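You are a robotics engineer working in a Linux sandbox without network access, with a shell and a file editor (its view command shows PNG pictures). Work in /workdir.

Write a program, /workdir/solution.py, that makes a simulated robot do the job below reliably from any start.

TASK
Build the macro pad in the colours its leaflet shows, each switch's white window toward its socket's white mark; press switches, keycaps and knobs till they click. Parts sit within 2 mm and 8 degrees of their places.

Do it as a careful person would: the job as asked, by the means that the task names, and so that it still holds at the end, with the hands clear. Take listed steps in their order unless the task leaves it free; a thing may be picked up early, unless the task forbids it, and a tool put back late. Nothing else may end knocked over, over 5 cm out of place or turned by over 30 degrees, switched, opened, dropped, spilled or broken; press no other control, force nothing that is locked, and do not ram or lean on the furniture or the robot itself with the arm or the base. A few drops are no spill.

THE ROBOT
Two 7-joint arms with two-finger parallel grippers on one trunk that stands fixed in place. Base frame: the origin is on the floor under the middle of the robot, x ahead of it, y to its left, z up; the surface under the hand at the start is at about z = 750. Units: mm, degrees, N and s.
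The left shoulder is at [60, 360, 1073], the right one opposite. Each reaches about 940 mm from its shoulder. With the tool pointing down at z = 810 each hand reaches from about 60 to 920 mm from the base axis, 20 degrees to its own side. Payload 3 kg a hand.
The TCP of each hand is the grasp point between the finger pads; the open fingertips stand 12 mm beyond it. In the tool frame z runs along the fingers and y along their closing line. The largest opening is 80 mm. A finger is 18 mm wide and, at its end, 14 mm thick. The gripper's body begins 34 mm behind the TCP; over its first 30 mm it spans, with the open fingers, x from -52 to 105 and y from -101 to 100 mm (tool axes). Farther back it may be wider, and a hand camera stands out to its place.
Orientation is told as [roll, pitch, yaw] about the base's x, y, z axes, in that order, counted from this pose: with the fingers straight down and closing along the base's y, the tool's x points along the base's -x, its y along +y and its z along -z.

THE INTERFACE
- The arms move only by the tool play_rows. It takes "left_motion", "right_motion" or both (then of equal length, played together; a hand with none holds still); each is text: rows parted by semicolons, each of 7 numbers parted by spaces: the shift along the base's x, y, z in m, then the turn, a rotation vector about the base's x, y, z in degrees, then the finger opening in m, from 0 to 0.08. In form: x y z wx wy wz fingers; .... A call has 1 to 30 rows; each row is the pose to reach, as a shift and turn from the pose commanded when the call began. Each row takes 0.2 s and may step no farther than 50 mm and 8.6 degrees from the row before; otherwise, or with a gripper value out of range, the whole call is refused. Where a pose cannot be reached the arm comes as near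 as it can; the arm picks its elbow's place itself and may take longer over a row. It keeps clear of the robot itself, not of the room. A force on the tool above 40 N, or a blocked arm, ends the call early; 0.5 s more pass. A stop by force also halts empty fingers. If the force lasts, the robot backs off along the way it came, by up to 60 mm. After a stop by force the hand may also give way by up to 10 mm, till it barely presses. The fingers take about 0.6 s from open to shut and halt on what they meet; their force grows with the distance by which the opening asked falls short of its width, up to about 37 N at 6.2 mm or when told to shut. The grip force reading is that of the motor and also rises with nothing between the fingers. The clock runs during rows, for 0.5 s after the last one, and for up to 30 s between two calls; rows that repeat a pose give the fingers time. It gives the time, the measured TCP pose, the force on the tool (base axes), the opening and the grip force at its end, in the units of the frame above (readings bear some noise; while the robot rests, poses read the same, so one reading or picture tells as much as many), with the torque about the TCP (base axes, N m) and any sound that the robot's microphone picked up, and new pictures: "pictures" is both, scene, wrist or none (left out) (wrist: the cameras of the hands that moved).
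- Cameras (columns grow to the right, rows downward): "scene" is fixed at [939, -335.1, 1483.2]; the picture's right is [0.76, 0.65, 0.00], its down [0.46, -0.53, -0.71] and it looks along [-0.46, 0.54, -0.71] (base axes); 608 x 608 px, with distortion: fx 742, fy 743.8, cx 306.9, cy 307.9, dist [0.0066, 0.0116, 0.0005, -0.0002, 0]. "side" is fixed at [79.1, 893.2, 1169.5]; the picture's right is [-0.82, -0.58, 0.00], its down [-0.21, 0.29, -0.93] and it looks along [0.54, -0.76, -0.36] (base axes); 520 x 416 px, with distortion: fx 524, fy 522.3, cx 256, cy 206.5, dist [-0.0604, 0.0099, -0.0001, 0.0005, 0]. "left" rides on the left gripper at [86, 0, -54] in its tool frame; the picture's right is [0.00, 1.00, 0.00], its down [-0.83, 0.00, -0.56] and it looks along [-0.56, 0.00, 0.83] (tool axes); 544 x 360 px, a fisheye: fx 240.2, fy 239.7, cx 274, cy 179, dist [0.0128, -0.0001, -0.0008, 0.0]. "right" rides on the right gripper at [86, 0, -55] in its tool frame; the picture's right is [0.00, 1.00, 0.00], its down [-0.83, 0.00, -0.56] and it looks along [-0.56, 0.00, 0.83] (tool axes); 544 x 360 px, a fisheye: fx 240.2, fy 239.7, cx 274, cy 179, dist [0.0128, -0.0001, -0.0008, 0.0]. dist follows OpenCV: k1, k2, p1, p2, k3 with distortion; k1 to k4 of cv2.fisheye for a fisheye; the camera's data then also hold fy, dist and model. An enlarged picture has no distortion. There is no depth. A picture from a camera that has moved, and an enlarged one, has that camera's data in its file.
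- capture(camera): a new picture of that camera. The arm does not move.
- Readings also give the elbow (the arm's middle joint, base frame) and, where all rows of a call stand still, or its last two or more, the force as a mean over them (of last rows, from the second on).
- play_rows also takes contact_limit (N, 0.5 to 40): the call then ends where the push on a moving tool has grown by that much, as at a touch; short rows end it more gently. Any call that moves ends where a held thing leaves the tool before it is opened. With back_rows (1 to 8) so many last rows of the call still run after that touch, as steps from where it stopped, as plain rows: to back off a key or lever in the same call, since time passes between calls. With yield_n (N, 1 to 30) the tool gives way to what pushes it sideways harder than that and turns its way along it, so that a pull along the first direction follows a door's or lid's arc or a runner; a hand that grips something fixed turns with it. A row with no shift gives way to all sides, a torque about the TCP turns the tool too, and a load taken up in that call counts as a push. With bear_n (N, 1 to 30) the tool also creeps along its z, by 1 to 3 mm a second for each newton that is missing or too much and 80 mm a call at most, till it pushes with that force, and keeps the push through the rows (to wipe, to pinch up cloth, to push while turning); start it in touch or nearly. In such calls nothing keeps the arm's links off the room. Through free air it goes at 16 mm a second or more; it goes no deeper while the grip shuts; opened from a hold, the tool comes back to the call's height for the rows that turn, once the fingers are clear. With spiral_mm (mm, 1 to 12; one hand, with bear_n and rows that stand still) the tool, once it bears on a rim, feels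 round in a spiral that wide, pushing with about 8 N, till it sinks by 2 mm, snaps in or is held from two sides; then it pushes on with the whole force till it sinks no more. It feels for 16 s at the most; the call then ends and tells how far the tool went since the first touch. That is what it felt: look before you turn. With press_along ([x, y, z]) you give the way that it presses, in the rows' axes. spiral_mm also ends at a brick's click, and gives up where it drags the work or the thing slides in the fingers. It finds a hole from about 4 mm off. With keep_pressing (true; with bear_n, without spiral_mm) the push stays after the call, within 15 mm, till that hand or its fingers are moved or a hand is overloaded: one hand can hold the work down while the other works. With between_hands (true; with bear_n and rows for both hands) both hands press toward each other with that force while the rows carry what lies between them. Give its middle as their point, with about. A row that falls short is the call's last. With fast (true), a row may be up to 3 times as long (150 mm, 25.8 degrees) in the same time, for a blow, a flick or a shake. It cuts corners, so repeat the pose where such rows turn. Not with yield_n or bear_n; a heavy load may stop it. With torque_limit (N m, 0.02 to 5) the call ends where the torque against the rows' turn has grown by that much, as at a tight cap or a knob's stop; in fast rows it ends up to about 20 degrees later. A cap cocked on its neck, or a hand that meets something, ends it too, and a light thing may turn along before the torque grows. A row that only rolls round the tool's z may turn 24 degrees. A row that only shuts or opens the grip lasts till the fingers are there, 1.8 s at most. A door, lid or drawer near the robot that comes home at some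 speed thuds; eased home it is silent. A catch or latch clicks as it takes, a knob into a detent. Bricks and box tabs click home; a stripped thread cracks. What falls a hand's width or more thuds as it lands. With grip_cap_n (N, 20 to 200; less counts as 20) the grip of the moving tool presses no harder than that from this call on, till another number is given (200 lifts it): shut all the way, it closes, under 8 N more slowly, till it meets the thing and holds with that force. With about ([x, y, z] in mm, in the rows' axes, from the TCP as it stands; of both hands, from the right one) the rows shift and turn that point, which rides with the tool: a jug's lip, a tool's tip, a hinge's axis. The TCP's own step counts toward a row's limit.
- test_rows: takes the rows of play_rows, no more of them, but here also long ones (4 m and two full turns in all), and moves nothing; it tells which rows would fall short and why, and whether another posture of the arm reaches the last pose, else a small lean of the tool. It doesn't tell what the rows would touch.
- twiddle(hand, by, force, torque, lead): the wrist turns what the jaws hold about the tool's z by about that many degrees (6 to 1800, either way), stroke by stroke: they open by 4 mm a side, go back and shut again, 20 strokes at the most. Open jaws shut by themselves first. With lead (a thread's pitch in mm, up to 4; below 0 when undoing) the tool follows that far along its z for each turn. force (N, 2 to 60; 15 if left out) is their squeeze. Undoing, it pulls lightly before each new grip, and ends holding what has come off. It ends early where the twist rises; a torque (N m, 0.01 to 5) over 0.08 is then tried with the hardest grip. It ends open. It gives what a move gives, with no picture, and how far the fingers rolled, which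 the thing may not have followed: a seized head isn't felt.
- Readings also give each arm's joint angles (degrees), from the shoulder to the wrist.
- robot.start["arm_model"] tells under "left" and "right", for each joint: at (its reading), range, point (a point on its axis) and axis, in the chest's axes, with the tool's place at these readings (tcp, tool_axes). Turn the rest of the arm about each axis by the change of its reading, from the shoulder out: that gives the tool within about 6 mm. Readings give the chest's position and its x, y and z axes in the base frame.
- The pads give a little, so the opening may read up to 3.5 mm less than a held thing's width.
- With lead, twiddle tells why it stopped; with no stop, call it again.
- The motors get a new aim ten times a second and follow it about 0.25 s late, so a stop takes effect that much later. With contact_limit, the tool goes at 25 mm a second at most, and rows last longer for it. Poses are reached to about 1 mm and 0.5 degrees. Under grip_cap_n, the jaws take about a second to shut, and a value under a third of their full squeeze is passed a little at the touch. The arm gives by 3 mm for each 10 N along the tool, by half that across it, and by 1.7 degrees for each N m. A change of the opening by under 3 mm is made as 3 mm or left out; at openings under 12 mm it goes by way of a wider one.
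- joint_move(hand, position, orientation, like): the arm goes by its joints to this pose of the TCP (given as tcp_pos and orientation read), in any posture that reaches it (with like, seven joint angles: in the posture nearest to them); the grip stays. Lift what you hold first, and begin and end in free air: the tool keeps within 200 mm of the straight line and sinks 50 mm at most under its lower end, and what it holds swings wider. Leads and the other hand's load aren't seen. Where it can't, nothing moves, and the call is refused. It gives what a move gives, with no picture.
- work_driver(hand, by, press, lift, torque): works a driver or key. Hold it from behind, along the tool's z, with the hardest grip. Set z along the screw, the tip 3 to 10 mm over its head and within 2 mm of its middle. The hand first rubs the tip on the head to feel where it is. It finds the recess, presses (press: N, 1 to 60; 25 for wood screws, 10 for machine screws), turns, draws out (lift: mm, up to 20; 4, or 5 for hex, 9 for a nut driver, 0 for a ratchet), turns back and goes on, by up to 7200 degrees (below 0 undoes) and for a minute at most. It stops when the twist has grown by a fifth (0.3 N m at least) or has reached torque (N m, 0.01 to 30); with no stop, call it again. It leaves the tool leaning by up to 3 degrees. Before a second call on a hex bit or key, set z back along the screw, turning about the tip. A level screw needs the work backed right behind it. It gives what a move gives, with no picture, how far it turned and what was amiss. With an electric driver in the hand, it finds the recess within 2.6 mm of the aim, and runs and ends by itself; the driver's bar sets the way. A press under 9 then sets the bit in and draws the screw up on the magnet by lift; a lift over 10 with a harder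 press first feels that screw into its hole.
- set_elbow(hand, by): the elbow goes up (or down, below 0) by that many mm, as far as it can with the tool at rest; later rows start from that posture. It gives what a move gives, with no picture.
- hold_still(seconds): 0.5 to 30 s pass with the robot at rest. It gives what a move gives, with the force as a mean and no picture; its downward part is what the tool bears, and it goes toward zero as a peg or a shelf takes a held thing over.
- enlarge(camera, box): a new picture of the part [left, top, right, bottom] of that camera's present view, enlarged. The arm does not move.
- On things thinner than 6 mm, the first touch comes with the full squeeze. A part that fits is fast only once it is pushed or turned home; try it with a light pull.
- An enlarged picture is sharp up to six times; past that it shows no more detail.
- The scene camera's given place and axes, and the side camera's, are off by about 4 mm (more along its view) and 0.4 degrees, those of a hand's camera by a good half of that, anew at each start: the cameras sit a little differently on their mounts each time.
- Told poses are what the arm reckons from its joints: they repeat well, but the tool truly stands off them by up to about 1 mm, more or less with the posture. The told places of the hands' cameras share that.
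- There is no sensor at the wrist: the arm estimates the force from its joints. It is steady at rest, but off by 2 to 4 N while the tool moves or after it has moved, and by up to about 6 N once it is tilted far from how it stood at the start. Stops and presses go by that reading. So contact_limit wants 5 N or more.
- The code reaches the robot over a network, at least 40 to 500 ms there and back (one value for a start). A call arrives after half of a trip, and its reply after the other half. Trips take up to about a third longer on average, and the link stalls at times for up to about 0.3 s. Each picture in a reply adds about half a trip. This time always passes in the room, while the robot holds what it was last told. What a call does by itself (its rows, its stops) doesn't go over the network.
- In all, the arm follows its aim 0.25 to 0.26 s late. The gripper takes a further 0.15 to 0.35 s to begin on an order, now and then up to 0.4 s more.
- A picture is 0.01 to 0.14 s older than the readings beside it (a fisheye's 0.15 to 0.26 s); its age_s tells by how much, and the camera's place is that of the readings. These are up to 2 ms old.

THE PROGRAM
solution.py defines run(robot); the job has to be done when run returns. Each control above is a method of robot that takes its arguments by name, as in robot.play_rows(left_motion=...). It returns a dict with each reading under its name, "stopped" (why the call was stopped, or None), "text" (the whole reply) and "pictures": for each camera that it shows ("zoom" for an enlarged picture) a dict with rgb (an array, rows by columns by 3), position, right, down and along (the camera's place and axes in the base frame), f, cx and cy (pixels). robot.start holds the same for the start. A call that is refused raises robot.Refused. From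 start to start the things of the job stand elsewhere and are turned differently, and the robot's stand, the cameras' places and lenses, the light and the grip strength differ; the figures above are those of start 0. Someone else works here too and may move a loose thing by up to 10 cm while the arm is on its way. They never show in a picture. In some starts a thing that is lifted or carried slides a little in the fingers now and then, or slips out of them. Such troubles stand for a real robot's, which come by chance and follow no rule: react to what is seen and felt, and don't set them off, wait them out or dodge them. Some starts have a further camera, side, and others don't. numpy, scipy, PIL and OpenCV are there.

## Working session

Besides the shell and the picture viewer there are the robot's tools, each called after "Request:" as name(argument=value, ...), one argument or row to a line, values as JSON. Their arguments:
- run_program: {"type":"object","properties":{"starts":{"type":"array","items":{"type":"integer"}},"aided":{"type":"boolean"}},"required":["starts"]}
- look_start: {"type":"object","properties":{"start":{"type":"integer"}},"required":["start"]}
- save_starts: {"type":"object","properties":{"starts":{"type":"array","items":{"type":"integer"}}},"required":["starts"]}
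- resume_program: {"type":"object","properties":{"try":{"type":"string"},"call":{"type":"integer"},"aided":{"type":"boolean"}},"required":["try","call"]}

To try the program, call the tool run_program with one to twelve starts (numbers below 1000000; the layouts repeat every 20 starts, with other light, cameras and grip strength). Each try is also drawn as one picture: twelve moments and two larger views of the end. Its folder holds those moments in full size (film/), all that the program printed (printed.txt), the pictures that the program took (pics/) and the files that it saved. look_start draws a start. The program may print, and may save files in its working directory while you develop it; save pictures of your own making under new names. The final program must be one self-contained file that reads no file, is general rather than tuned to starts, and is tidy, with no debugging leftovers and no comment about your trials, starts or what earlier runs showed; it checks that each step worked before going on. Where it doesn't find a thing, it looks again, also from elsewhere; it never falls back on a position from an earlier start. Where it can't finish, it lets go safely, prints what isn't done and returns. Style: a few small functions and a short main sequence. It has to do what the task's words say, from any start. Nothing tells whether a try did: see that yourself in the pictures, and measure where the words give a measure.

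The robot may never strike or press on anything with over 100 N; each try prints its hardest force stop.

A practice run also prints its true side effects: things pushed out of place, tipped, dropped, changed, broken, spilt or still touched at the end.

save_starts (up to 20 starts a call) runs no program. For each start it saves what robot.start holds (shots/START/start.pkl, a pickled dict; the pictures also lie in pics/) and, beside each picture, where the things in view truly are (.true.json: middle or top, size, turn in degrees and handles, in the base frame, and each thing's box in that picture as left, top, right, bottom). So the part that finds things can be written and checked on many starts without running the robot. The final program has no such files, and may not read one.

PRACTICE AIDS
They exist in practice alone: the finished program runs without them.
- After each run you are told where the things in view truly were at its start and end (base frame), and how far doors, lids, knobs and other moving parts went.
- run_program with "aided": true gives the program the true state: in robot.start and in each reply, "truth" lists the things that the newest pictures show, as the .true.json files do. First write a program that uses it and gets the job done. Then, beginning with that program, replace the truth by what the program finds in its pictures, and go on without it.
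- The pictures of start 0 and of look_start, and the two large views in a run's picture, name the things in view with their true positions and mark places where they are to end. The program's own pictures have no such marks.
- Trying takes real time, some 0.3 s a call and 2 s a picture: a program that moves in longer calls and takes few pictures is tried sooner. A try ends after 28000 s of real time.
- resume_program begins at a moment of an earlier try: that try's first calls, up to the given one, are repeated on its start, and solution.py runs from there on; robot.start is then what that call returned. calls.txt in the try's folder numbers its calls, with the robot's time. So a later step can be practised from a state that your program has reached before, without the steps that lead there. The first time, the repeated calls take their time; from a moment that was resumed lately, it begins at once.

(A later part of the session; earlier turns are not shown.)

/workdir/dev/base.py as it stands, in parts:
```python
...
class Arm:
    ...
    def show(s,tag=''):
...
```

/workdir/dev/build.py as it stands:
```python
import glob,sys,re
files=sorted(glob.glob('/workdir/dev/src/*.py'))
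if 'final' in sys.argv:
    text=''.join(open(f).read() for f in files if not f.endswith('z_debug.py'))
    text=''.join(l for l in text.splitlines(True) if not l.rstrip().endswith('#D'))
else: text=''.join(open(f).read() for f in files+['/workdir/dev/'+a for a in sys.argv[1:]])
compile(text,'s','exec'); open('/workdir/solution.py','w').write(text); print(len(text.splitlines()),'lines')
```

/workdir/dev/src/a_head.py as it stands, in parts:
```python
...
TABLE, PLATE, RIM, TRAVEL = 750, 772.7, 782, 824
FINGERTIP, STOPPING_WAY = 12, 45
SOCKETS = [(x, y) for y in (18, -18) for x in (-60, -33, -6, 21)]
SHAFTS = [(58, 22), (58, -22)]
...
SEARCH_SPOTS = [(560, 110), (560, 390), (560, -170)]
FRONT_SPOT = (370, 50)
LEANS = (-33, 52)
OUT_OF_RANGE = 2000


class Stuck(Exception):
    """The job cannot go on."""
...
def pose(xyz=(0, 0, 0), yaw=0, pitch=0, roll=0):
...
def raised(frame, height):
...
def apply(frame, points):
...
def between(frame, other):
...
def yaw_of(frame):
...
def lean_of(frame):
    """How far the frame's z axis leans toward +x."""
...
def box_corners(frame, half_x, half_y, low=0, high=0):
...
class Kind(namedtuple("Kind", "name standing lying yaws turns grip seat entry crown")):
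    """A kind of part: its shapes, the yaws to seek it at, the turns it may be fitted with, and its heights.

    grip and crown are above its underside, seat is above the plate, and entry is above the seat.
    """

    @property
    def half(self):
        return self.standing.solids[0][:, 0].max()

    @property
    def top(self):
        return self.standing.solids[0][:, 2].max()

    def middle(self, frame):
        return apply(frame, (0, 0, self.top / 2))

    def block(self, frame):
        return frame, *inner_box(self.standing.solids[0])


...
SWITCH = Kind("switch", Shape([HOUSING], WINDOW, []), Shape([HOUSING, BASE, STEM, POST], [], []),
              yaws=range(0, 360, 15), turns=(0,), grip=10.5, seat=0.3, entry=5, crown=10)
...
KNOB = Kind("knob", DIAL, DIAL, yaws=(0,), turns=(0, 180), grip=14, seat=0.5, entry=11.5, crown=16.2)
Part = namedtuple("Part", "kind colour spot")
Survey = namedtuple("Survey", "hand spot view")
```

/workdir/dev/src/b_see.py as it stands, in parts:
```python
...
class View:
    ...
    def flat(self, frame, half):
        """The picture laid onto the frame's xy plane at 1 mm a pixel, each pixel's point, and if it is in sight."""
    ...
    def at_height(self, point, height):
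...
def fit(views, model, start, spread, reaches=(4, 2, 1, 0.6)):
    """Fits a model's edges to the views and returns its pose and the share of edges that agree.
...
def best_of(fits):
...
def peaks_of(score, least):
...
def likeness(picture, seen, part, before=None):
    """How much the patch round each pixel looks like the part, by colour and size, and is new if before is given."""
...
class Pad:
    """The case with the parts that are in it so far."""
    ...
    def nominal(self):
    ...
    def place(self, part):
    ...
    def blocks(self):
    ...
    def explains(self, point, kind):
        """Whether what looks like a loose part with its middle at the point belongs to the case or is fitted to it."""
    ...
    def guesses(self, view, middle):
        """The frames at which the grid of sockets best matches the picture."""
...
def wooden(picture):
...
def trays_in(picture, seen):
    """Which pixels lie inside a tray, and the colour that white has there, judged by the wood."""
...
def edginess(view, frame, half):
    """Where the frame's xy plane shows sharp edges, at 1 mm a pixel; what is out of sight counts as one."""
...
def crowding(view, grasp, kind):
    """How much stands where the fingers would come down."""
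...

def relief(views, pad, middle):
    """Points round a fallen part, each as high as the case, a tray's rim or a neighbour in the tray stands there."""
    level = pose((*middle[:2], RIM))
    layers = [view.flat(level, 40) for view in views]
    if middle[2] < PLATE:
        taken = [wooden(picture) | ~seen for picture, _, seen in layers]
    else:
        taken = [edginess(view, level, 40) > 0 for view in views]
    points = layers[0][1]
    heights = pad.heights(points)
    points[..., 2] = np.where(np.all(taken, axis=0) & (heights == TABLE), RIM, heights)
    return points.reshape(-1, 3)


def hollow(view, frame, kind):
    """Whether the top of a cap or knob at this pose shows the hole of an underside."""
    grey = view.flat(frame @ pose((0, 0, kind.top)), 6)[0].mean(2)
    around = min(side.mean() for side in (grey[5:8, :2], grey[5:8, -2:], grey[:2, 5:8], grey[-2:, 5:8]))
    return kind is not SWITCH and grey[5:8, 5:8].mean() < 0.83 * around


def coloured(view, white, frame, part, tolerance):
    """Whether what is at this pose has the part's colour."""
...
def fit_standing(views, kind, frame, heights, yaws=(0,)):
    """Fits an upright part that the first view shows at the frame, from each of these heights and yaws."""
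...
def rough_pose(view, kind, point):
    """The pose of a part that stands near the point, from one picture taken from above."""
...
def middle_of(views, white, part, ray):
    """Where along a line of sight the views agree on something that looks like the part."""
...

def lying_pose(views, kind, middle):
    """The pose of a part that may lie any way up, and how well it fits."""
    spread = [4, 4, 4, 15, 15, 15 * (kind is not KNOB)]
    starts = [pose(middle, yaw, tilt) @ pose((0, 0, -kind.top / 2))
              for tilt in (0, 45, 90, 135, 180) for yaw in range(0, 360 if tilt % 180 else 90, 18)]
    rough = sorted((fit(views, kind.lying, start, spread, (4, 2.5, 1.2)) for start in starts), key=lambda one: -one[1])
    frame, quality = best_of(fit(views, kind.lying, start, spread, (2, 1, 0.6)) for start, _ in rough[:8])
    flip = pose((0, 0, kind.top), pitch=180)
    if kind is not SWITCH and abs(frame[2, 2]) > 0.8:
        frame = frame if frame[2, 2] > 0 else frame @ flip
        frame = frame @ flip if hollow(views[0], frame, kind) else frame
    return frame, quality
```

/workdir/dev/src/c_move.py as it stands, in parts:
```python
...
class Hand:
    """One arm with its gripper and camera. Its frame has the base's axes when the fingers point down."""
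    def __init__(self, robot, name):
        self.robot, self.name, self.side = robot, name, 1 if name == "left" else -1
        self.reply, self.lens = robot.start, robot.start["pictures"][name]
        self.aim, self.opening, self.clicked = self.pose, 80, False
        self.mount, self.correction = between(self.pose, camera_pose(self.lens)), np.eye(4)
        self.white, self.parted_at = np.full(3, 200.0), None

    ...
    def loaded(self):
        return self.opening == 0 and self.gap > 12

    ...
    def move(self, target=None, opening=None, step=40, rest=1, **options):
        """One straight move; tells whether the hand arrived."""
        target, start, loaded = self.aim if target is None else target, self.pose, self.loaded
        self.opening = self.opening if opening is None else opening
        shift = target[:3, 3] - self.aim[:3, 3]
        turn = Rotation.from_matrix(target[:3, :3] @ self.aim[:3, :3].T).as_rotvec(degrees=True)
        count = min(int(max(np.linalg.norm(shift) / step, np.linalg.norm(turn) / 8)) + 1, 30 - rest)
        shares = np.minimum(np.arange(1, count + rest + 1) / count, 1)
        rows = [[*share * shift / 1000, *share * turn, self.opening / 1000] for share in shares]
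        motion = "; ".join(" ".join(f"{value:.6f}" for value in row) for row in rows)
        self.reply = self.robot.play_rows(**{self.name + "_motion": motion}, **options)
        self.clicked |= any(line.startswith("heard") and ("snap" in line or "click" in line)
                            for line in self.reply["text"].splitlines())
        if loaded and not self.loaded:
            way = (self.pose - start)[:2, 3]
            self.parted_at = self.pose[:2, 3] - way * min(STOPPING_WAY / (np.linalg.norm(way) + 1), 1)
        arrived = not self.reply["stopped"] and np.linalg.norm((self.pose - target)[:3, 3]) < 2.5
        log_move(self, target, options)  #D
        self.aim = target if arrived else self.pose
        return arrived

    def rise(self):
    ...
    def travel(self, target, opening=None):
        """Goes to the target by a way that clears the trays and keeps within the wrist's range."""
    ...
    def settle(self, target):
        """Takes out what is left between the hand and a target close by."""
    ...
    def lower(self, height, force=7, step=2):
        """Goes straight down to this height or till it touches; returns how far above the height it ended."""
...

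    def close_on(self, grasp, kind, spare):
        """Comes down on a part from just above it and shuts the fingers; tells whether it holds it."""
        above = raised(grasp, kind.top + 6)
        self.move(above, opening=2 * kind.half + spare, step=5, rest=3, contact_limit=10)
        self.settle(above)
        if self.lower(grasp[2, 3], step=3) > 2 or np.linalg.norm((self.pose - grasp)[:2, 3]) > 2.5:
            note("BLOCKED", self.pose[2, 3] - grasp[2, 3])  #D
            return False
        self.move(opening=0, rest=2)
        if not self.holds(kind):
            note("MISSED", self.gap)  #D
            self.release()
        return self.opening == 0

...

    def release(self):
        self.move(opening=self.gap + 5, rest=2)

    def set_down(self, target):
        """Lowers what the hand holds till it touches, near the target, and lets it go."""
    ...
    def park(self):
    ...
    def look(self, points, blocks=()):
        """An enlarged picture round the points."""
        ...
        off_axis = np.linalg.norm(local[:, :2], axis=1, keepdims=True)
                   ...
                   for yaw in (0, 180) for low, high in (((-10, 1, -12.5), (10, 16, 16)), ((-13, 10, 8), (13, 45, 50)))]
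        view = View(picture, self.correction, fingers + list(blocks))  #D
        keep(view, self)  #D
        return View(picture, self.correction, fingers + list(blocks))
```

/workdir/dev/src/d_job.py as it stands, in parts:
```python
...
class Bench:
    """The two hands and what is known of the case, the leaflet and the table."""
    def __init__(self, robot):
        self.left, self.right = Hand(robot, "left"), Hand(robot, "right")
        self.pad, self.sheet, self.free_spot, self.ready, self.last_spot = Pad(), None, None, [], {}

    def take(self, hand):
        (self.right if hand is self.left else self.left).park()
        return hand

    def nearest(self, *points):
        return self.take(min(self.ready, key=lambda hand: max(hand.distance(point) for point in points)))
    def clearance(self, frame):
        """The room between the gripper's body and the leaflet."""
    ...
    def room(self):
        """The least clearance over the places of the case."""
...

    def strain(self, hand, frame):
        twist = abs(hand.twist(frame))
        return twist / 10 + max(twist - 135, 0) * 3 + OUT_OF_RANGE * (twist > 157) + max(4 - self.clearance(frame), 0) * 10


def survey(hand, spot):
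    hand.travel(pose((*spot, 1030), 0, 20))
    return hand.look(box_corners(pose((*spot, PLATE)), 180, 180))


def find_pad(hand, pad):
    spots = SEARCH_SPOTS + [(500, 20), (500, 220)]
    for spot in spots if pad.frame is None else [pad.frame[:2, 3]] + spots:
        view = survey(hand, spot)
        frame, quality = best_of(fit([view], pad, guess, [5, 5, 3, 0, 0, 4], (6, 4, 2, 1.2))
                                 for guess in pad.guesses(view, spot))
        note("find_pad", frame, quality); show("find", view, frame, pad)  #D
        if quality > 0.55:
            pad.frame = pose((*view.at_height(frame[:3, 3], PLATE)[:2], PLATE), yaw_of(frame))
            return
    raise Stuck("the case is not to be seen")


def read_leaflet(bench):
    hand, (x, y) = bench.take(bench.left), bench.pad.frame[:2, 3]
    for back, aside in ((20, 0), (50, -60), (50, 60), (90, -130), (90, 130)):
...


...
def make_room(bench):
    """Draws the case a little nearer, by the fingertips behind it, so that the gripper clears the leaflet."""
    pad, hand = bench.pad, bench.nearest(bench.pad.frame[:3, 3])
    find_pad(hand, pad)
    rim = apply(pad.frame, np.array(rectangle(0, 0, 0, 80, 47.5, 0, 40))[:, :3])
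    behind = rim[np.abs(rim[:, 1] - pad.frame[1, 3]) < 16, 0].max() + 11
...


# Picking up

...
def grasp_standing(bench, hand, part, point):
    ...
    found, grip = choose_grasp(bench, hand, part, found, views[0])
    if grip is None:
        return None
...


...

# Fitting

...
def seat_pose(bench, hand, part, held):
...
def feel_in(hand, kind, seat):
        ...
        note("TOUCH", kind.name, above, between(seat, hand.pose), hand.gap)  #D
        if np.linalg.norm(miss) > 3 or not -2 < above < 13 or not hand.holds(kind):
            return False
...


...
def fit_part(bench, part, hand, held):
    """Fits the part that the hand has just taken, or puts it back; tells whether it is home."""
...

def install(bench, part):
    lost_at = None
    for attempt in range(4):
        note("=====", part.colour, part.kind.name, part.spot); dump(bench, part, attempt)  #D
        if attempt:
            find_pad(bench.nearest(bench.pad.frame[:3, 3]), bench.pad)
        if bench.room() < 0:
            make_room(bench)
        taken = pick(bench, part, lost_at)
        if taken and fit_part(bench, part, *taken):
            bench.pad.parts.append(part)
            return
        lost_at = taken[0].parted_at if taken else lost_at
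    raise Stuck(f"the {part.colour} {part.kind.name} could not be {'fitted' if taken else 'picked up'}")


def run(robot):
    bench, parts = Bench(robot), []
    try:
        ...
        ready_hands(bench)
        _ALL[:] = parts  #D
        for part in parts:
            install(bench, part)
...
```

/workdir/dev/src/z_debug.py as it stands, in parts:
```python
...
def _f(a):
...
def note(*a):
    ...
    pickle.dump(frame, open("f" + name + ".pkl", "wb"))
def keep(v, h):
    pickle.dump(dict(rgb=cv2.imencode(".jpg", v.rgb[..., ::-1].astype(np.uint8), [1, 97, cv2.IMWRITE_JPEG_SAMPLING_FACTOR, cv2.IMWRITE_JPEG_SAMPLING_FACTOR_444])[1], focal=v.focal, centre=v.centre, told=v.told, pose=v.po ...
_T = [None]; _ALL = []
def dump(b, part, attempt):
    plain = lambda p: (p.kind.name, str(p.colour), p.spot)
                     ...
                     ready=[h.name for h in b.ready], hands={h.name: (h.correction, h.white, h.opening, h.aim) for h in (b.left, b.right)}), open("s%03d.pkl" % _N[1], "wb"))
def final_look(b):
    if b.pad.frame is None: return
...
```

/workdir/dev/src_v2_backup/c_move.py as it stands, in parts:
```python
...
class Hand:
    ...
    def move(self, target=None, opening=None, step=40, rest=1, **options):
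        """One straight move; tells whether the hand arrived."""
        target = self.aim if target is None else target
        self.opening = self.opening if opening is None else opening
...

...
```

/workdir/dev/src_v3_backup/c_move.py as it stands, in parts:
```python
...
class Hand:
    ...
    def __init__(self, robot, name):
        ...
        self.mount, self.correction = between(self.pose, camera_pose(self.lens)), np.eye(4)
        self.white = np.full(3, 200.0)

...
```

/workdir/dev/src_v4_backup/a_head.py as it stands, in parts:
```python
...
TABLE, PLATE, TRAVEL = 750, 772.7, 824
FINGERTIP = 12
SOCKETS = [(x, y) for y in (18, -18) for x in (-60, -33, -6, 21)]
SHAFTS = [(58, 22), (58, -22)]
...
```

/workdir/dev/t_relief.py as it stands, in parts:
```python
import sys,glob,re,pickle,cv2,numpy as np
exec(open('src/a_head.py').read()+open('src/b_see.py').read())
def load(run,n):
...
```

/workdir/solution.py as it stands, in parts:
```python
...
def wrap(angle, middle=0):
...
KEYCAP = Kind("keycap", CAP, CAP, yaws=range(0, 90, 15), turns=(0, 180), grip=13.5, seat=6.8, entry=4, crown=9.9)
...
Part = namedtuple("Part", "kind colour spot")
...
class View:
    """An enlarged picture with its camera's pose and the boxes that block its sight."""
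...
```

```bash
cd /workdir/dev && cp -r src src_v5a_backup && python - <<'EOF'
import re
def sub(path, old, new, count=1):
    s=open(path).read(); assert old in s, (path, old[:60]); open(path,'w').write(s.replace(old,new,count))
def between_marks(path, a, b, new):
    s=open(path).read(); i=s.index(a); j=s.index(b,i); open(path,'w').write(s[:i]+new+s[j:])

A,B,C,D='src/a_head.py','src/b_see.py','src/c_move.py','src/d_job.py'
sub(A,"FINGERTIP, STOPPING_WAY = 12, 45\n","FINGERTIP = 12\n")
sub(A,'''    def middle(self, frame):''','''    @property
    def width(self):
        return 2 * self.half

    def middle(self, frame):''')
sub(A,'''Survey = namedtuple("Survey", "hand spot view")''','''Survey = namedtuple("Survey", "hand spot view")
Sighting = namedtuple("Sighting", "survey point in_tray")''')

between_marks(B,'def relief(','def hollow(','''def relief(views, pad, middle):
    """Points round a fallen part, each as high as the case, a tray's rim or a neighbour in the tray stands there."""
    level = pose((*middle[:2], max(RIM, middle[2] + 2)))
    layers = [view.flat(level, 40) for view in views]
    if middle[2] < PLATE:
        taken = [wooden(picture) | ~seen for picture, _, seen in layers]
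    else:
        taken = [edginess(view, level, 40) > 0 for view in views]
    points = layers[0][1]
    heights = pad.heights(points)
    points[..., 2] = np.where(np.all(taken, axis=0) & (heights == TABLE), level[2, 3], heights)
    return points.reshape(-1, 3)


''')
s=open(B).read(); i=s.index('def lying_pose(')
open(B,'w').write(s[:i]+'''def lying_pose(views, kind, middle, up):
    """The pose of a part that may lie any way up, and how well it fits. up is where its top is thought to point."""
    spread = [4, 4, 4, 15, 15, 15 * (kind is not KNOB)]
    starts = [pose(middle, yaw, tilt) @ pose((0, 0, -kind.top / 2))
              for tilt in (0, 45, 90, 135, 180) for yaw in range(0, 360 if tilt % 180 else 90, 18)]
    rough = sorted((fit(views, kind.lying, start, spread, (4, 2.5, 1.2)) for start in starts), key=lambda one: -one[1])
    frame, quality = best_of(fit(views, kind.lying, start, spread, (2, 1, 0.6)) for start, _ in rough[:8])
    flipped = frame @ pose((0, 0, kind.top), pitch=180)
    if abs(frame[2, 2]) > 0.8:
        wrong_way = hollow(views[0], frame if frame[2, 2] > 0 else flipped, kind) == (frame[2, 2] > 0)
    else:
        wrong_way = frame[:3, 2] @ up < -0.3
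    return flipped if wrong_way and kind is not SWITCH else frame, quality
''')

sub(C,"self.white, self.parted_at = np.full(3, 200.0), None","self.white = np.full(3, 200.0)")
sub(C,"return self.opening == 0 and self.gap > 12","return self.opening == 0 and self.gap > 5")
sub(C,"target, start, loaded = self.aim if target is None else target, self.pose, self.loaded","target = self.aim if target is None else target")
between_marks(C,"        if loaded and not self.loaded:","        arrived = not","")
between_marks(C,"    def close_on(","    def release(",'''    def straddle(self, grasp, opening, height):
        """Comes down round a part from this height over the grasp; returns how far short of it the hand ended."""
        above = raised(grasp, height)
        if self.move(above, opening, step=5, rest=3, contact_limit=10):
            self.settle(above)
            self.lower(grasp[2, 3], step=3)
        miss = (self.pose - grasp)[:3, 3]
        note("BLOCKED", miss[2], miss[:2]) if miss[2] > 2 or np.linalg.norm(miss[:2]) > 2.5 else 0  #D
        return miss[2] if np.linalg.norm(miss[:2]) < 2.5 else height

    def holds(self, width, tolerance=1.3):
        return self.opening == 0 and abs(self.gap + 0.85 - width) < tolerance

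    def grip(self, width, tolerance=1.3):
        """Shuts the fingers, and opens them again unless they hold something of this width."""
        self.move(opening=0, rest=2)
        if not self.holds(width, tolerance):
            note("MISSED", self.gap, width)  #D
            self.release()
        return self.opening == 0

''')

sub(D,"        self.pad, self.sheet, self.free_spot, self.ready, self.last_spot = Pad(), None, None, [], {}\n",
"""        self.hand, self.ready = self.left, []
        self.pad, self.sheet, self.first_surveys, self.last_spot = Pad(), None, [], {}
""")
sub(D,"""self.left).park()
        return hand
""","""self.left).park()
        self.hand = hand
        return hand
""")
between_marks(D,"def survey(","def read_leaflet(",'''def survey(hand, spot):
    hand.travel(pose((*spot, 1030), 0, 20))
    return Survey(hand, spot, hand.look(box_corners(pose((*spot, PLATE)), 180, 180)))


def find_pad(hand, pad):
    """Seeks the case from above; returns the survey that shows it."""
    known = [] if pad.frame is None else [pad.nominal()]
    for spot in [frame[:2, 3] for frame in known] + SEARCH_SPOTS + [(500, 20), (500, 220)]:
        overview = survey(hand, spot)
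        frame, quality = best_of(fit([overview.view], pad, guess, [5, 5, 3, 0, 0, 4], (6, 4, 2, 1.2))
                                 for guess in known + pad.guesses(overview.view, spot))
        note("find_pad", frame, quality); show("find", overview.view, frame, pad)  #D
        if quality > 0.55:
            pad.frame = pose((*overview.view.at_height(frame[:3, 3], PLATE)[:2], PLATE), yaw_of(frame))
            return overview
    raise Stuck("the case is not to be seen")


''')
sub(D,"""    find_pad(hand, pad)
    note("ROOM after", bench.room())  #D
""","")
between_marks(D,"# Picking up","# Fitting",'''# Seeking

class Trail:
    """What helps to find a part again: surveys from before it was carried, and where and how it was set down."""

    def __init__(self):
        self.surveys, self.free_spot, self.up = {}, None, np.zeros(3)


def in_trays(bench, part, spot):
    """Where the trays round the spot hold something like the part, the likeliest first."""
    now = survey(bench.nearest(spot), spot)
    picture, points, seen = now.view.flat(pose((*spot, PLATE + 13)), 200)
    inside, white = trays_in(picture, seen)
    now.hand.white = now.hand.white if white is None else white
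    score = likeness(picture / now.hand.white, seen, part)
    note("sightings", part.colour, "trays", [(int(100 * score[p]), *map(int, points[p][:2])) for p in peaks_of(score, 0.05)[:6]])  #D
    return [Sighting(now, points[peak], True) for peak in peaks_of(score, 0.12)
            if inside[peak] and bench.clearance(pose(points[peak] + (45, 0, 55))) > 5][:4]


def newcomers(bench, part, surveys):
    """Takes the surveys again; returns where something like the part has appeared since, the likeliest first."""
    kind, ranked = part.kind, []
    for hand, spot, view in surveys:
        now = survey(bench.take(hand), spot)
        (before, _, was_seen), (picture, points, seen) = (one.flat(pose((*spot, RIM)), 200) for one in (view, now.view))
        score = likeness(picture / hand.white, seen & was_seen, part, before / hand.white)
        keep_pair(before, picture, seen & was_seen, score, hand.white, part, spot)  #D
        for peak in peaks_of(score, 0.04):
            fitted = bench.pad.explains(now.view.at_height(points[peak], PLATE + kind.seat + kind.top / 2), kind)
            ranked.append((score[peak] - fitted, Sighting(now, points[peak], False)))
    note("sightings", part.colour, "new", [(int(100 * s), *map(int, x.point[:2])) for s, x in sorted(ranked, key=lambda one: -one[0])[:6]]) if surveys else 0  #D
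    return [sighting for _, sighting in sorted(ranked, key=lambda one: -one[0])[:4]]


def sightings(bench, part, trail):
    """Looks for the part along its trail, then in the trays, then wherever the table has changed."""
    for _ in range(2):
        yield from newcomers(bench, part, trail.surveys.values())
        for spot in [bench.last_spot.get(part.kind.name, SEARCH_SPOTS[1 if part.kind is SWITCH else 2])] + SEARCH_SPOTS:
            yield from in_trays(bench, part, spot)
        yield from newcomers(bench, part, bench.first_surveys)


def glance(bench, hand, part, point):
    """The part's pose if it stands upright at the point, else None, and the view of it."""
    kind = part.kind
    hand.travel(pose(point + (45, 0, 55)), opening=kind.width + 25)
    view = hand.look(box_corners(pose(point), 36, 36))
    found, quality = rough_pose(view, kind, point)
    note("rough", found, quality); show("rough", view, found, kind.standing)  #D
    real = (quality > (0.58 if kind is KNOB else 0.68) and not hollow(view, found, kind)
            and not bench.pad.explains(kind.middle(found), kind) and coloured(view, hand.white, found, part, 0.4))
    note("REFUSED", hollow(view, found, kind), bench.pad.explains(kind.middle(found), kind), coloured(view, hand.white, found, part, 0.4)) if quality > 0.68 and not real else 0  #D
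    return found if real else None, [view]


def study(bench, hand, part, sighting, up):
    """The part's pose, whichever way it lies, or None if it is not there, and three views of it."""
    kind, point, views = part.kind, sighting.point, []
    stands = [pose((*point[:2], TRAVEL + 15), yaw * hand.side) @ pose((35, 0, 0)) for yaw in (0, -80, 50)]
    lift = 2 * max(10 - min(map(bench.clearance, stands)), 0)
    for stand in stands:
        hand.travel(raised(stand, lift), opening=kind.width + 25)
        views.append(hand.look(box_corners(pose(point), 40, 40, -30, 5), bench.pad.blocks()))
    ray = [sighting.survey.view.at_height(point, height) for height in range(TABLE + 5, TABLE + 48, 4)]
    found, quality = lying_pose(views, kind, middle_of(views, hand.white, part, ray), up)
    note("LYING", pose(kind.middle(found)), quality, "tilt", np.degrees(np.arccos(min(found[2, 2], 1)))); show("lying", views[0], found, kind.lying); keep_study(ray, hand.white, part, bench.pad, found, up)  #D
    real = (quality > 0.45 and not bench.pad.explains(kind.middle(found), kind)
            and coloured(views[0], hand.white, found, part, 0.9 if kind is SWITCH else 0.4))
    note("REFUSED", False, bench.pad.explains(kind.middle(found), kind), coloured(views[0], hand.white, found, part, 0.9 if kind is SWITCH else 0.4)) if quality > 0.45 and not real else 0  #D
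    if found[2, 2] > UPRIGHT:
        found = fit_standing(views, kind, found, [found[2, 3]], kind.yaws)[0]
    return found if real else None, views


# Picking up

def choose_grasp(bench, hand, part, found, view):
    """The part's pose, turned to suit the best grasp, and the hand's pose relative to that; None if there is none."""
    options = [((found, None), -OUT_OF_RANGE)]
    for quarter in (0, 180) if part.kind is SWITCH else (0, 90, 180, 270):
        turned = found if part.kind is SWITCH else found @ pose(yaw=quarter)
        grip = pose((0, 0, part.kind.grip), quarter if part.kind is SWITCH else 0)
        at_end = min(bench.strain(hand, bench.pad.place(part) @ pose(yaw=turn) @ grip) for turn in part.kind.turns)
        cost = at_end + bench.strain(hand, turned @ grip) + 200 * crowding(view, turned @ grip, part.kind)
        note("  option", quarter, cost, crowding(view, turned @ grip, part.kind), bench.clearance(turned @ grip))  #D
        options.append(((turned, grip), -cost))
    return best_of(options)[0]


def grasp_standing(bench, hand, part, found, view):
    """Takes a part that stands upright; returns its pose in the hand, or None."""
    kind = part.kind
    found, grip = choose_grasp(bench, hand, part, found, view)
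    if grip is None or bench.clearance(found @ grip) < -3:
        return None
    hand.travel(raised(found @ grip, max(26, PLATE + 25 - found[2, 3])))
    views = [view, hand.look(box_corners(found, 22, 22, -8, 24))]
    found, quality = fit_standing(views, kind, found, range(TABLE, TABLE + 45, 6))
    note("fine", found, quality); show("fine", views[1], found, kind.standing)  #D
    if (quality < (0.5 if kind is KNOB else 0.6) or hand.straddle(found @ grip, kind.width + 3, kind.top + 6) > 2
            or not hand.grip(kind.width)):
        return None
    held = between(hand.pose, found)
    note("held", held, hand.gap)  #D
    return pose((held[0, 3] * (kind is not KNOB), 0, held[2, 3]), yaw_of(grip))


def free_spot_in(overview):
    """The middle of the emptiest stretch of table in the survey."""
    middle = np.array([*overview.spot, TABLE])
    clutter = cv2.blur(edginess(overview.view, pose(middle), 200), (181, 181))
    shifts = [(x, y) for y in (0, -50, 50, -100, 100) for x in (0, -30)]
    note("free", np.array([100 * clutter[200 + x, 200 + y] for x, y in shifts]))  #D
    return middle + (*min(shifts, key=lambda shift: round(clutter[200 + shift[0], 200 + shift[1]], 2)), 0)


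def span(kind, held):
    """How wide a part is between the fingers, given its pose in the hand."""
    return np.ptp(apply(held, np.vstack(kind.lying.solids))[:, 1])


def skew(kind, held):
    """How far the fingers are from closing squarely on two sides of the part."""
    return 3 * abs(span(kind, held) - kind.width) + 40 * abs(held[1, 2])


def obstruction(obstacles, grasp, width, top):
    """How much the obstacles keep the fingers from reaching 8 mm below the part's top."""
    along, across, _ = np.abs(apply(np.linalg.inv(grasp), obstacles)).T
    shortfalls = []
    for margin in (0.5, 2, 4):
        beyond = across - width / 2 - 17 - margin
        floors = (obstacles[:, 2] - (beyond > 0) * (20 + beyond)) * (along < 9 + margin) * (across > width / 2 + 2)
        shortfalls.append(np.clip(np.partition(floors, -10)[-10] + 8 - top, 0, 12))
    return np.mean(shortfalls)


def lying_grasps(bench, hand, kind, found, obstacles, may_lean):
    """Hand poses that take a fallen part, the best first."""
    middle, options = kind.middle(found), {}
    lowest = max(apply(found, np.vstack(kind.lying.solids))[:, 2].min(), TABLE)
    square = min(range(180), key=lambda yaw: skew(kind, between(pose(middle, yaw), found)))
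    for yaw in range(0, 360, 15):
        level = pose(middle, square + yaw)
        leaning = np.clip(np.mean(LEANS) + lean_of(between(level, found)) / 2, *LEANS)
        for pitch, aside in [(leaning, 0)] * may_lean + [(0, aside) for aside in (0, 3, -3, 6, -6, 9, -9, 11, -11)]:
            grasp = level @ pose(pitch=pitch) @ pose((aside, 0, 8))
            grasp[2, 3] = max(grasp[2, 3], lowest + (16.8 if pitch else 13.5))
            held = between(grasp, found)
            tilt_left = abs(lean_of(held) + np.clip(-lean_of(held), *LEANS))
            cost = (bench.strain(hand, grasp) + skew(kind, held) + tilt_left / 3 + 2 * abs(aside)
                    + 6 * obstruction(obstacles, grasp, span(kind, held), kind.summit(found)))
            if cost < OUT_OF_RANGE and bench.clearance(grasp) > -3:
                options.setdefault((yaw % 180, pitch, aside if yaw < 180 else -aside), []).append((grasp, -cost))
    note("plans", [(k, int(-best_of(v)[1])) for k, v in sorted(options.items(), key=lambda kv: -best_of(kv[1])[1])[:6]])  #D
    return [grasp for grasp, _ in sorted(map(best_of, options.values()), key=lambda option: -option[1])]


def turn_up(bench, hand, kind, found, views, trail):
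    """Moves a fallen or hemmed-in part to a free spot and turns it toward upright; tells whether the hand got at it."""
    if trail.free_spot is None:
        trail.surveys["front"] = survey(hand, FRONT_SPOT)
        trail.free_spot = free_spot_in(trail.surveys["front"])
    middle = kind.middle(found)
    may_lean = bool(np.linalg.norm(middle - trail.free_spot) < 60)
    for grasp in lying_grasps(bench, hand, kind, found, relief(views, bench.pad, middle), may_lean)[:8]:
        width, height = span(kind, between(grasp, found)), TRAVEL - grasp[2, 3]
        hand.travel(raised(grasp, height), width + 6)
        short = hand.straddle(grasp, width + 6, height)
        if short < 2 or hand.pose[2, 3] - FINGERTIP < kind.summit(found) - 2.5:
            hand.move(raised(hand.aim, min(short, 1)), rest=0)
            if hand.grip(width, 0.4 * width):
                held = between(hand.pose, found)
                note("TURN", grasp, np.clip(-lean_of(held), *LEANS))  #D
                hand.set_down(pose(trail.free_spot + (0, 0, 15), -55 * hand.side, np.clip(-lean_of(held), *LEANS)))
                trail.up = (hand.pose @ held)[:3, 2]
            return True
    return False


def pick(bench, part, trail):
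    """Takes the part and returns its pose in the hand, or only turns it toward upright and returns None."""
    for sighting in sightings(bench, part, trail):
        hand = bench.nearest(sighting.point, bench.pad.place(part)[:3, 3])
        found, views = (glance(bench, hand, part, sighting.point) if sighting.in_tray
                        else study(bench, hand, part, sighting, trail.up))
        if found is not None and sighting.in_tray:
            trail.surveys["tray"], bench.last_spot[part.kind.name] = sighting.survey, sighting.point[:2] - (20, 0)
        if found is not None and found[2, 2] > UPRIGHT:
            held = grasp_standing(bench, hand, part, found, views[0])
            if held is not None:
                return held
            found, views = study(bench, hand, part, sighting, trail.up)
        if found is not None and turn_up(bench, hand, part.kind, found, views, trail):
            return None
    raise Stuck(f"the {part.colour} {part.kind.name} could not be found or picked up")


''')
s=open(D).read().replace("hand.holds(kind)","hand.holds(kind.width)"); open(D,'w').write(s)
between_marks(D,"def install(","def run(",'''def install(bench, part):
    trail = Trail()
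    for _ in range(10):
        note("=====", part.colour, part.kind.name, part.spot); dump(bench, part, trail)  #D
        overview = find_pad(bench.hand, bench.pad)
        if bench.room() < 0:
            make_room(bench)
            overview = find_pad(bench.hand, bench.pad)
        held = pick(bench, part, trail)
        if held is not None:
            trail.surveys["case"] = overview
            if fit_part(bench, part, bench.hand, held):
                bench.pad.parts.append(part)
                return
    raise Stuck(f"the {part.colour} {part.kind.name} could not be fitted")


''')
sub(D,"""        _ALL[:] = parts  #D
""","""        bench.first_surveys = [survey(bench.nearest(spot), spot) for spot in SEARCH_SPOTS + [FRONT_SPOT]]
        _ALL[:] = parts  #D
""")
sub(D,"""    pad, hand = bench.pad, bench.nearest(bench.pad.frame[:3, 3])
    find_pad(hand, pad)
""","""    pad, hand = bench.pad, bench.nearest(bench.pad.frame[:3, 3])
""")
sub(A,"OUT_OF_RANGE = 2000\n","UPRIGHT = np.cos(np.radians(8))\nOUT_OF_RANGE = 2000\n")
sub(A,"""    def block(self, frame):""","""    def summit(self, frame):
        return apply(frame, self.standing.solids[0])[:, 2].max()

    def block(self, frame):""")
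EOF
grep -n "clearance" ../runs/022_start*/log.txt | head -2; cat ../runs/022_start*/log.txt | awk '$2=="option"{print $NF}' | sort -n | head -3
python - <<'EOF'
import glob,re
# clearance of the chosen standing grasp in earlier runs
lo=[]
for f in glob.glob('/workdir/runs/02[25]_start*/log.txt'):
    o=[]
    for l in open(f):
        w=l.split()
        if w[1]=='option': o.append((float(w[3]),float(w[5])))
        elif o: lo.append((min(o)[1],f[14:26])); o=[]
print(sorted(lo)[:12])
EOF
```

```text
-16.17
-16.05
-15.68
[(-7.3, '022_start109'), (-4.74, '022_start112'), (-4.28, '022_start112'), (-3.68, '022_start116'), (-3.23, '022_start113'), (-2.67, '022_start113'), (-2.66, '022_start116'), (-1.62, '025_start1/l'), (-1.6, '022_start106'), (-1.58, '022_start106'), (-1.24, '022_start114'), (-0.6, '025_start10/')]
```

```bash
cd /workdir/dev && python - <<'EOF'
def sub(path, old, new, count=1):
    s=open(path).read(); assert old in s, (path, old[:60]); open(path,'w').write(s.replace(old,new,count))
def between_marks(path, a, b, new):
    s=open(path).read(); i=s.index(a); j=s.index(b,i); open(path,'w').write(s[:i]+new+s[j:])
D,Z='src/d_job.py','src/z_debug.py'
between_marks(D,"    def strain(","def survey(",'''    def strain(self, hand, frame):
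        """How awkward a pose is for the wrist and how near it comes to the leaflet."""
        twist, clearance = abs(hand.twist(frame)), self.clearance(frame)
        awkward = twist / 10 + 3 * max(twist - 135, 0) + 10 * max(4 - clearance, 0)
        return awkward + OUT_OF_RANGE * (twist > 157 or clearance < -15)


''')
sub(D,"    if grip is None or bench.clearance(found @ grip) < -3:","    if grip is None:")
sub(D,"if cost < OUT_OF_RANGE and bench.clearance(grasp) > -3:","if cost < OUT_OF_RANGE:")
between_marks(Z,"def dump(","def final_look(",'''def _vn(v): return v.number
def dump(b, part, trail):
    plain = lambda p: (p.kind.name, str(p.colour), p.spot); sv = lambda s: (s.hand.name, tuple(map(float, s.spot)), s.view.number)
    pickle.dump(dict(frame=b.pad.frame, done=[plain(p) for p in b.pad.parts], todo=[plain(p) for p in _ALL[_ALL.index(part):]], all=[plain(p) for p in _ALL], sheet=b.sheet, last=b.last_spot, hand=b.hand.name,
                     first=[sv(s) for s in b.first_surveys], trail=({k: sv(s) for k, s in trail.surveys.items()}, trail.free_spot, trail.up),
                     ready=[h.name for h in b.ready], hands={h.name: (h.correction, h.white, h.opening, h.aim) for h in (b.left, b.right)}), open("s%03d.pkl" % _N[1], "wb"))
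def keep_pair(before, picture, seen, score, white, part, spot):
    im = np.hstack([before, picture, np.clip(score * 500, 0, 255)[..., None] + 60 * ~seen[..., None] * np.array([1, 0, 0])])
    cv2.imwrite("o%03d_pair.jpg" % _N[1], np.clip(im, 0, 255).astype(np.uint8)[..., ::-1])
def keep_study(ray, white, part, pad, found, up):
    plain = lambda p: (p.kind.name, str(p.colour), p.spot)
    pickle.dump(dict(ray=ray, white=white, part=plain(part), frame=pad.frame, done=[plain(p) for p in pad.parts], found=found, up=up), open("y%03d.pkl" % _N[1], "wb"))
    note("TRUTH", [(t["name"][:12], t["centre"], t.get("tilt"), t["yaw"]) for t in _T[0] or [] if part.colour in t["name"] and part.kind.name in t["name"] and np.linalg.norm(np.array(t["centre"][:2]) - ray[5][:2]) < 40])
''')
sub(Z,"def _vn(v): return v.number\n","")
sub(Z,"def keep(v, h):\n","def keep(v, h):\n    v.number = _N[1]\n")
sub('src/c_move.py',"""        view = View(picture, self.correction, fingers + list(blocks))  #D
        keep(view, self)  #D
""","""        view = View(picture, self.correction, fingers + list(blocks)); keep(view, self); return view  #D
""")
EOF
cat > x_lose.py <<'EOF'

_done, _insert, _install, _P = set(), insert, install, dict(switch=.35, keycap=.35, knob=.6)
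_R = []
def insert(b, h, part, held):
    if not _R: _R.append(np.random.default_rng(int(abs(b.pad.frame[0, 3] * 1000)) % 9973))
    R = _R[0]
    if (part.kind.name, part.spot) in _done or (_done.add((part.kind.name, part.spot)), R.random())[1] > _P[part.kind.name]: return _insert(b, h, part, held)
    mode = R.random(); target = raised(seat_pose(b, h, part, held), 44 - part.kind.seat)
    if mode < .1: h.move(raised(h.aim, R.uniform(8, 30)), step=20, rest=0); h.move(opening=30, rest=3)
    elif mode < .35: h.travel(target); h.move(opening=30, rest=3)
    else:
        h.rise(); target[2, 3] = TRAVEL
        shift = target[:3, 3] - h.aim[:3, 3]; turn = wrap(yaw_of(target) - yaw_of(h.aim), h.twist(target) - h.twist(h.aim))
        n = int(max(np.linalg.norm(shift) / 40, abs(turn) / 8)) + 1; k = R.integers(1, n + 1)
        rows = [[*(min(i / n, 1) * shift / 1000), 0, 0, min(i / n, 1) * turn, 0 if i < k - 1 else 0.03] for i in range(1, min(k + 3, n + 3, 31))]
        h.reply = h.robot.play_rows(**{h.name + "_motion": "; ".join(" ".join("%.5f" % v for v in r) for r in rows)}); h.aim = h.pose
    h.move(opening=0, rest=3); note("LOSE", part.colour, part.kind.name, h.pose[:3, 3])
    return False
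_fails = []
def install(b, part):
    if len(_fails) > 1 or part.kind is KEYCAP and not any(p.spot == part.spot for p in b.pad.parts): return
    try: _install(b, part)
    except Stuck as e: note("FAILED", e); print("FAILED", e); _fails.append(1)
EOF
cat > resume.py <<'EOF'
import sys,pickle,glob,os,re,numpy as np
np.set_printoptions(precision=8,floatmode="maxprec")
d='/workdir/runs/'+sys.argv[1]; n=max(k for k in (int(re.findall(r'\d+',f.split('/')[-1])[0]) for f in glob.glob(d+'/s[0-9]*.pkl')) if k<=int(sys.argv[2])); S=pickle.load(open(d+'/s%03d.pkl'%n,'rb'))
count=int(sys.argv[3]); import base64
V={k:base64.b64encode(open(d+'/v%03d.pkl'%k,'rb').read()) for _,_,k in S['first']+list(S['trail'][0].values())}
open('x_resume.py','w').write("""
from numpy import array, float32
import base64
_S = %r
_V = %r
def _sv(b, s):
    d = pickle.loads(base64.b64decode(_V[s[2]])); v = View.__new__(View); v.number = s[2]
    v.rgb = cv2.imdecode(d['rgb'], 1)[..., ::-1].astype(np.float32); v.focal, v.centre, v.told, v.pose, v.blocks = d['focal'], d['centre'], d['told'], d['pose'], d['blocks']
    return Survey(getattr(b, s[0]), s[1], v)
def _run(robot):
    global Trail
    b = Bench(robot); K = dict(switch=SWITCH, keycap=KEYCAP, knob=KNOB); P = lambda L: [Part(K[k], c, s) for k, c, s in L]
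    b.pad.frame, b.pad.parts, b.sheet, b.last_spot = _S["frame"], P(_S["done"]), _S["sheet"], _S["last"]; _ALL[:] = P(_S["all"])
    b.ready = [getattr(b, n) for n in _S["ready"]]; b.hand = getattr(b, _S["hand"]); b.first_surveys = [_sv(b, s) for s in _S["first"]]
    for h in (b.left, b.right): h.correction, h.white, h.opening, h.aim = _S["hands"][h.name]
    real = Trail; t = Trail(); t.surveys = {k: _sv(b, s) for k, s in _S["trail"][0].items()}; t.free_spot, t.up = _S["trail"][1:]; Trail = lambda: t
    try:
        for part in P(_S["todo"])[:%d]: install(b, part); Trail = real; print("done", part.colour, part.kind.name)
    except Stuck as e: print("STUCK", e)
    final_look(b); b.left.park(); b.right.park()
""" % (S,V,count))
os.system('python build.py x_resume.py '+' '.join(sys.argv[4:])); print('resume at call',n,S['todo'][0])
EOF
cp /workdir/solution.py /workdir/dev/solution_v41_final.py; python build.py x_lose.py; python -m pyflakes /workdir/solution.py 2>&1 | head
cat > t_plan.py <<'EOF'
import time,sys
exec(open('/workdir/solution.py').read())
note=lambda *a: print(*[_f(x) for x in a])
def load(run,n):
    d=pickle.load(open('/workdir/runs/%s/v%03d.pkl'%(run,n),'rb')); v=View.__new__(View)
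    v.rgb=cv2.imdecode(d['rgb'],1)[...,::-1].astype(np.float32); v.focal,v.centre,v.told,v.pose,v.blocks=d['focal'],d['centre'],d['told'],d['pose'],d['blocks']; return v
import glob,re
def three(run,n):
    ns=sorted(int(re.findall(r'v(\d+)',f.split('/')[-1])[0]) for f in glob.glob('/workdir/runs/%s/v*.pkl'%run)); return [load(run,k) for k in [x for x in ns if x<=n][-3:]]
if __name__=='__main__':
    run,n='025_start1',1345; V=three(run,n); S=pickle.load(open(sorted(glob.glob('/workdir/runs/%s/s1[0-3]??.pkl'%run))[-1],'rb'))
    b=Bench.__new__(Bench); b.sheet=S['sheet']; b.pad=Pad(); b.pad.frame=S['frame']; h=Hand.__new__(Hand); h.side=-1
    f,q=lying_pose(V,KEYCAP,np.array([523,12,759.]),np.zeros(3)); t=time.time()
    G=lying_grasps(b,h,KEYCAP,f,relief(V,b.pad,KEYCAP.middle(f)),False); print(time.time()-t,q,_f(f),[_f(g) for g in G[:4]])
EOF
python t_plan.py
```

```text
1170 lines
python3.13: No module named pyflakes
plans [((120, 0, 3), 57), ((135, 0, 0), 74), ((135, 0, -3), 80), ((120, 0, 6), 87), ((0, 0, 0), 94), ((120, 0, 0), 99)]
0.14639973640441895 0.6401936740948483 [518.48 14.60 759.11|r163.5 p85.3 y139.2] ['[523.30 9.59 766.72|r0.0 p0.0 y96.0]', '[522.98 12.57 766.72|r0.0 p0.0 y111.0]', '[521.91 15.37 766.72|r0.0 p0.0 y111.0]', '[523.61 6.60 766.72|r0.0 p0.0 y96.0]']
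```

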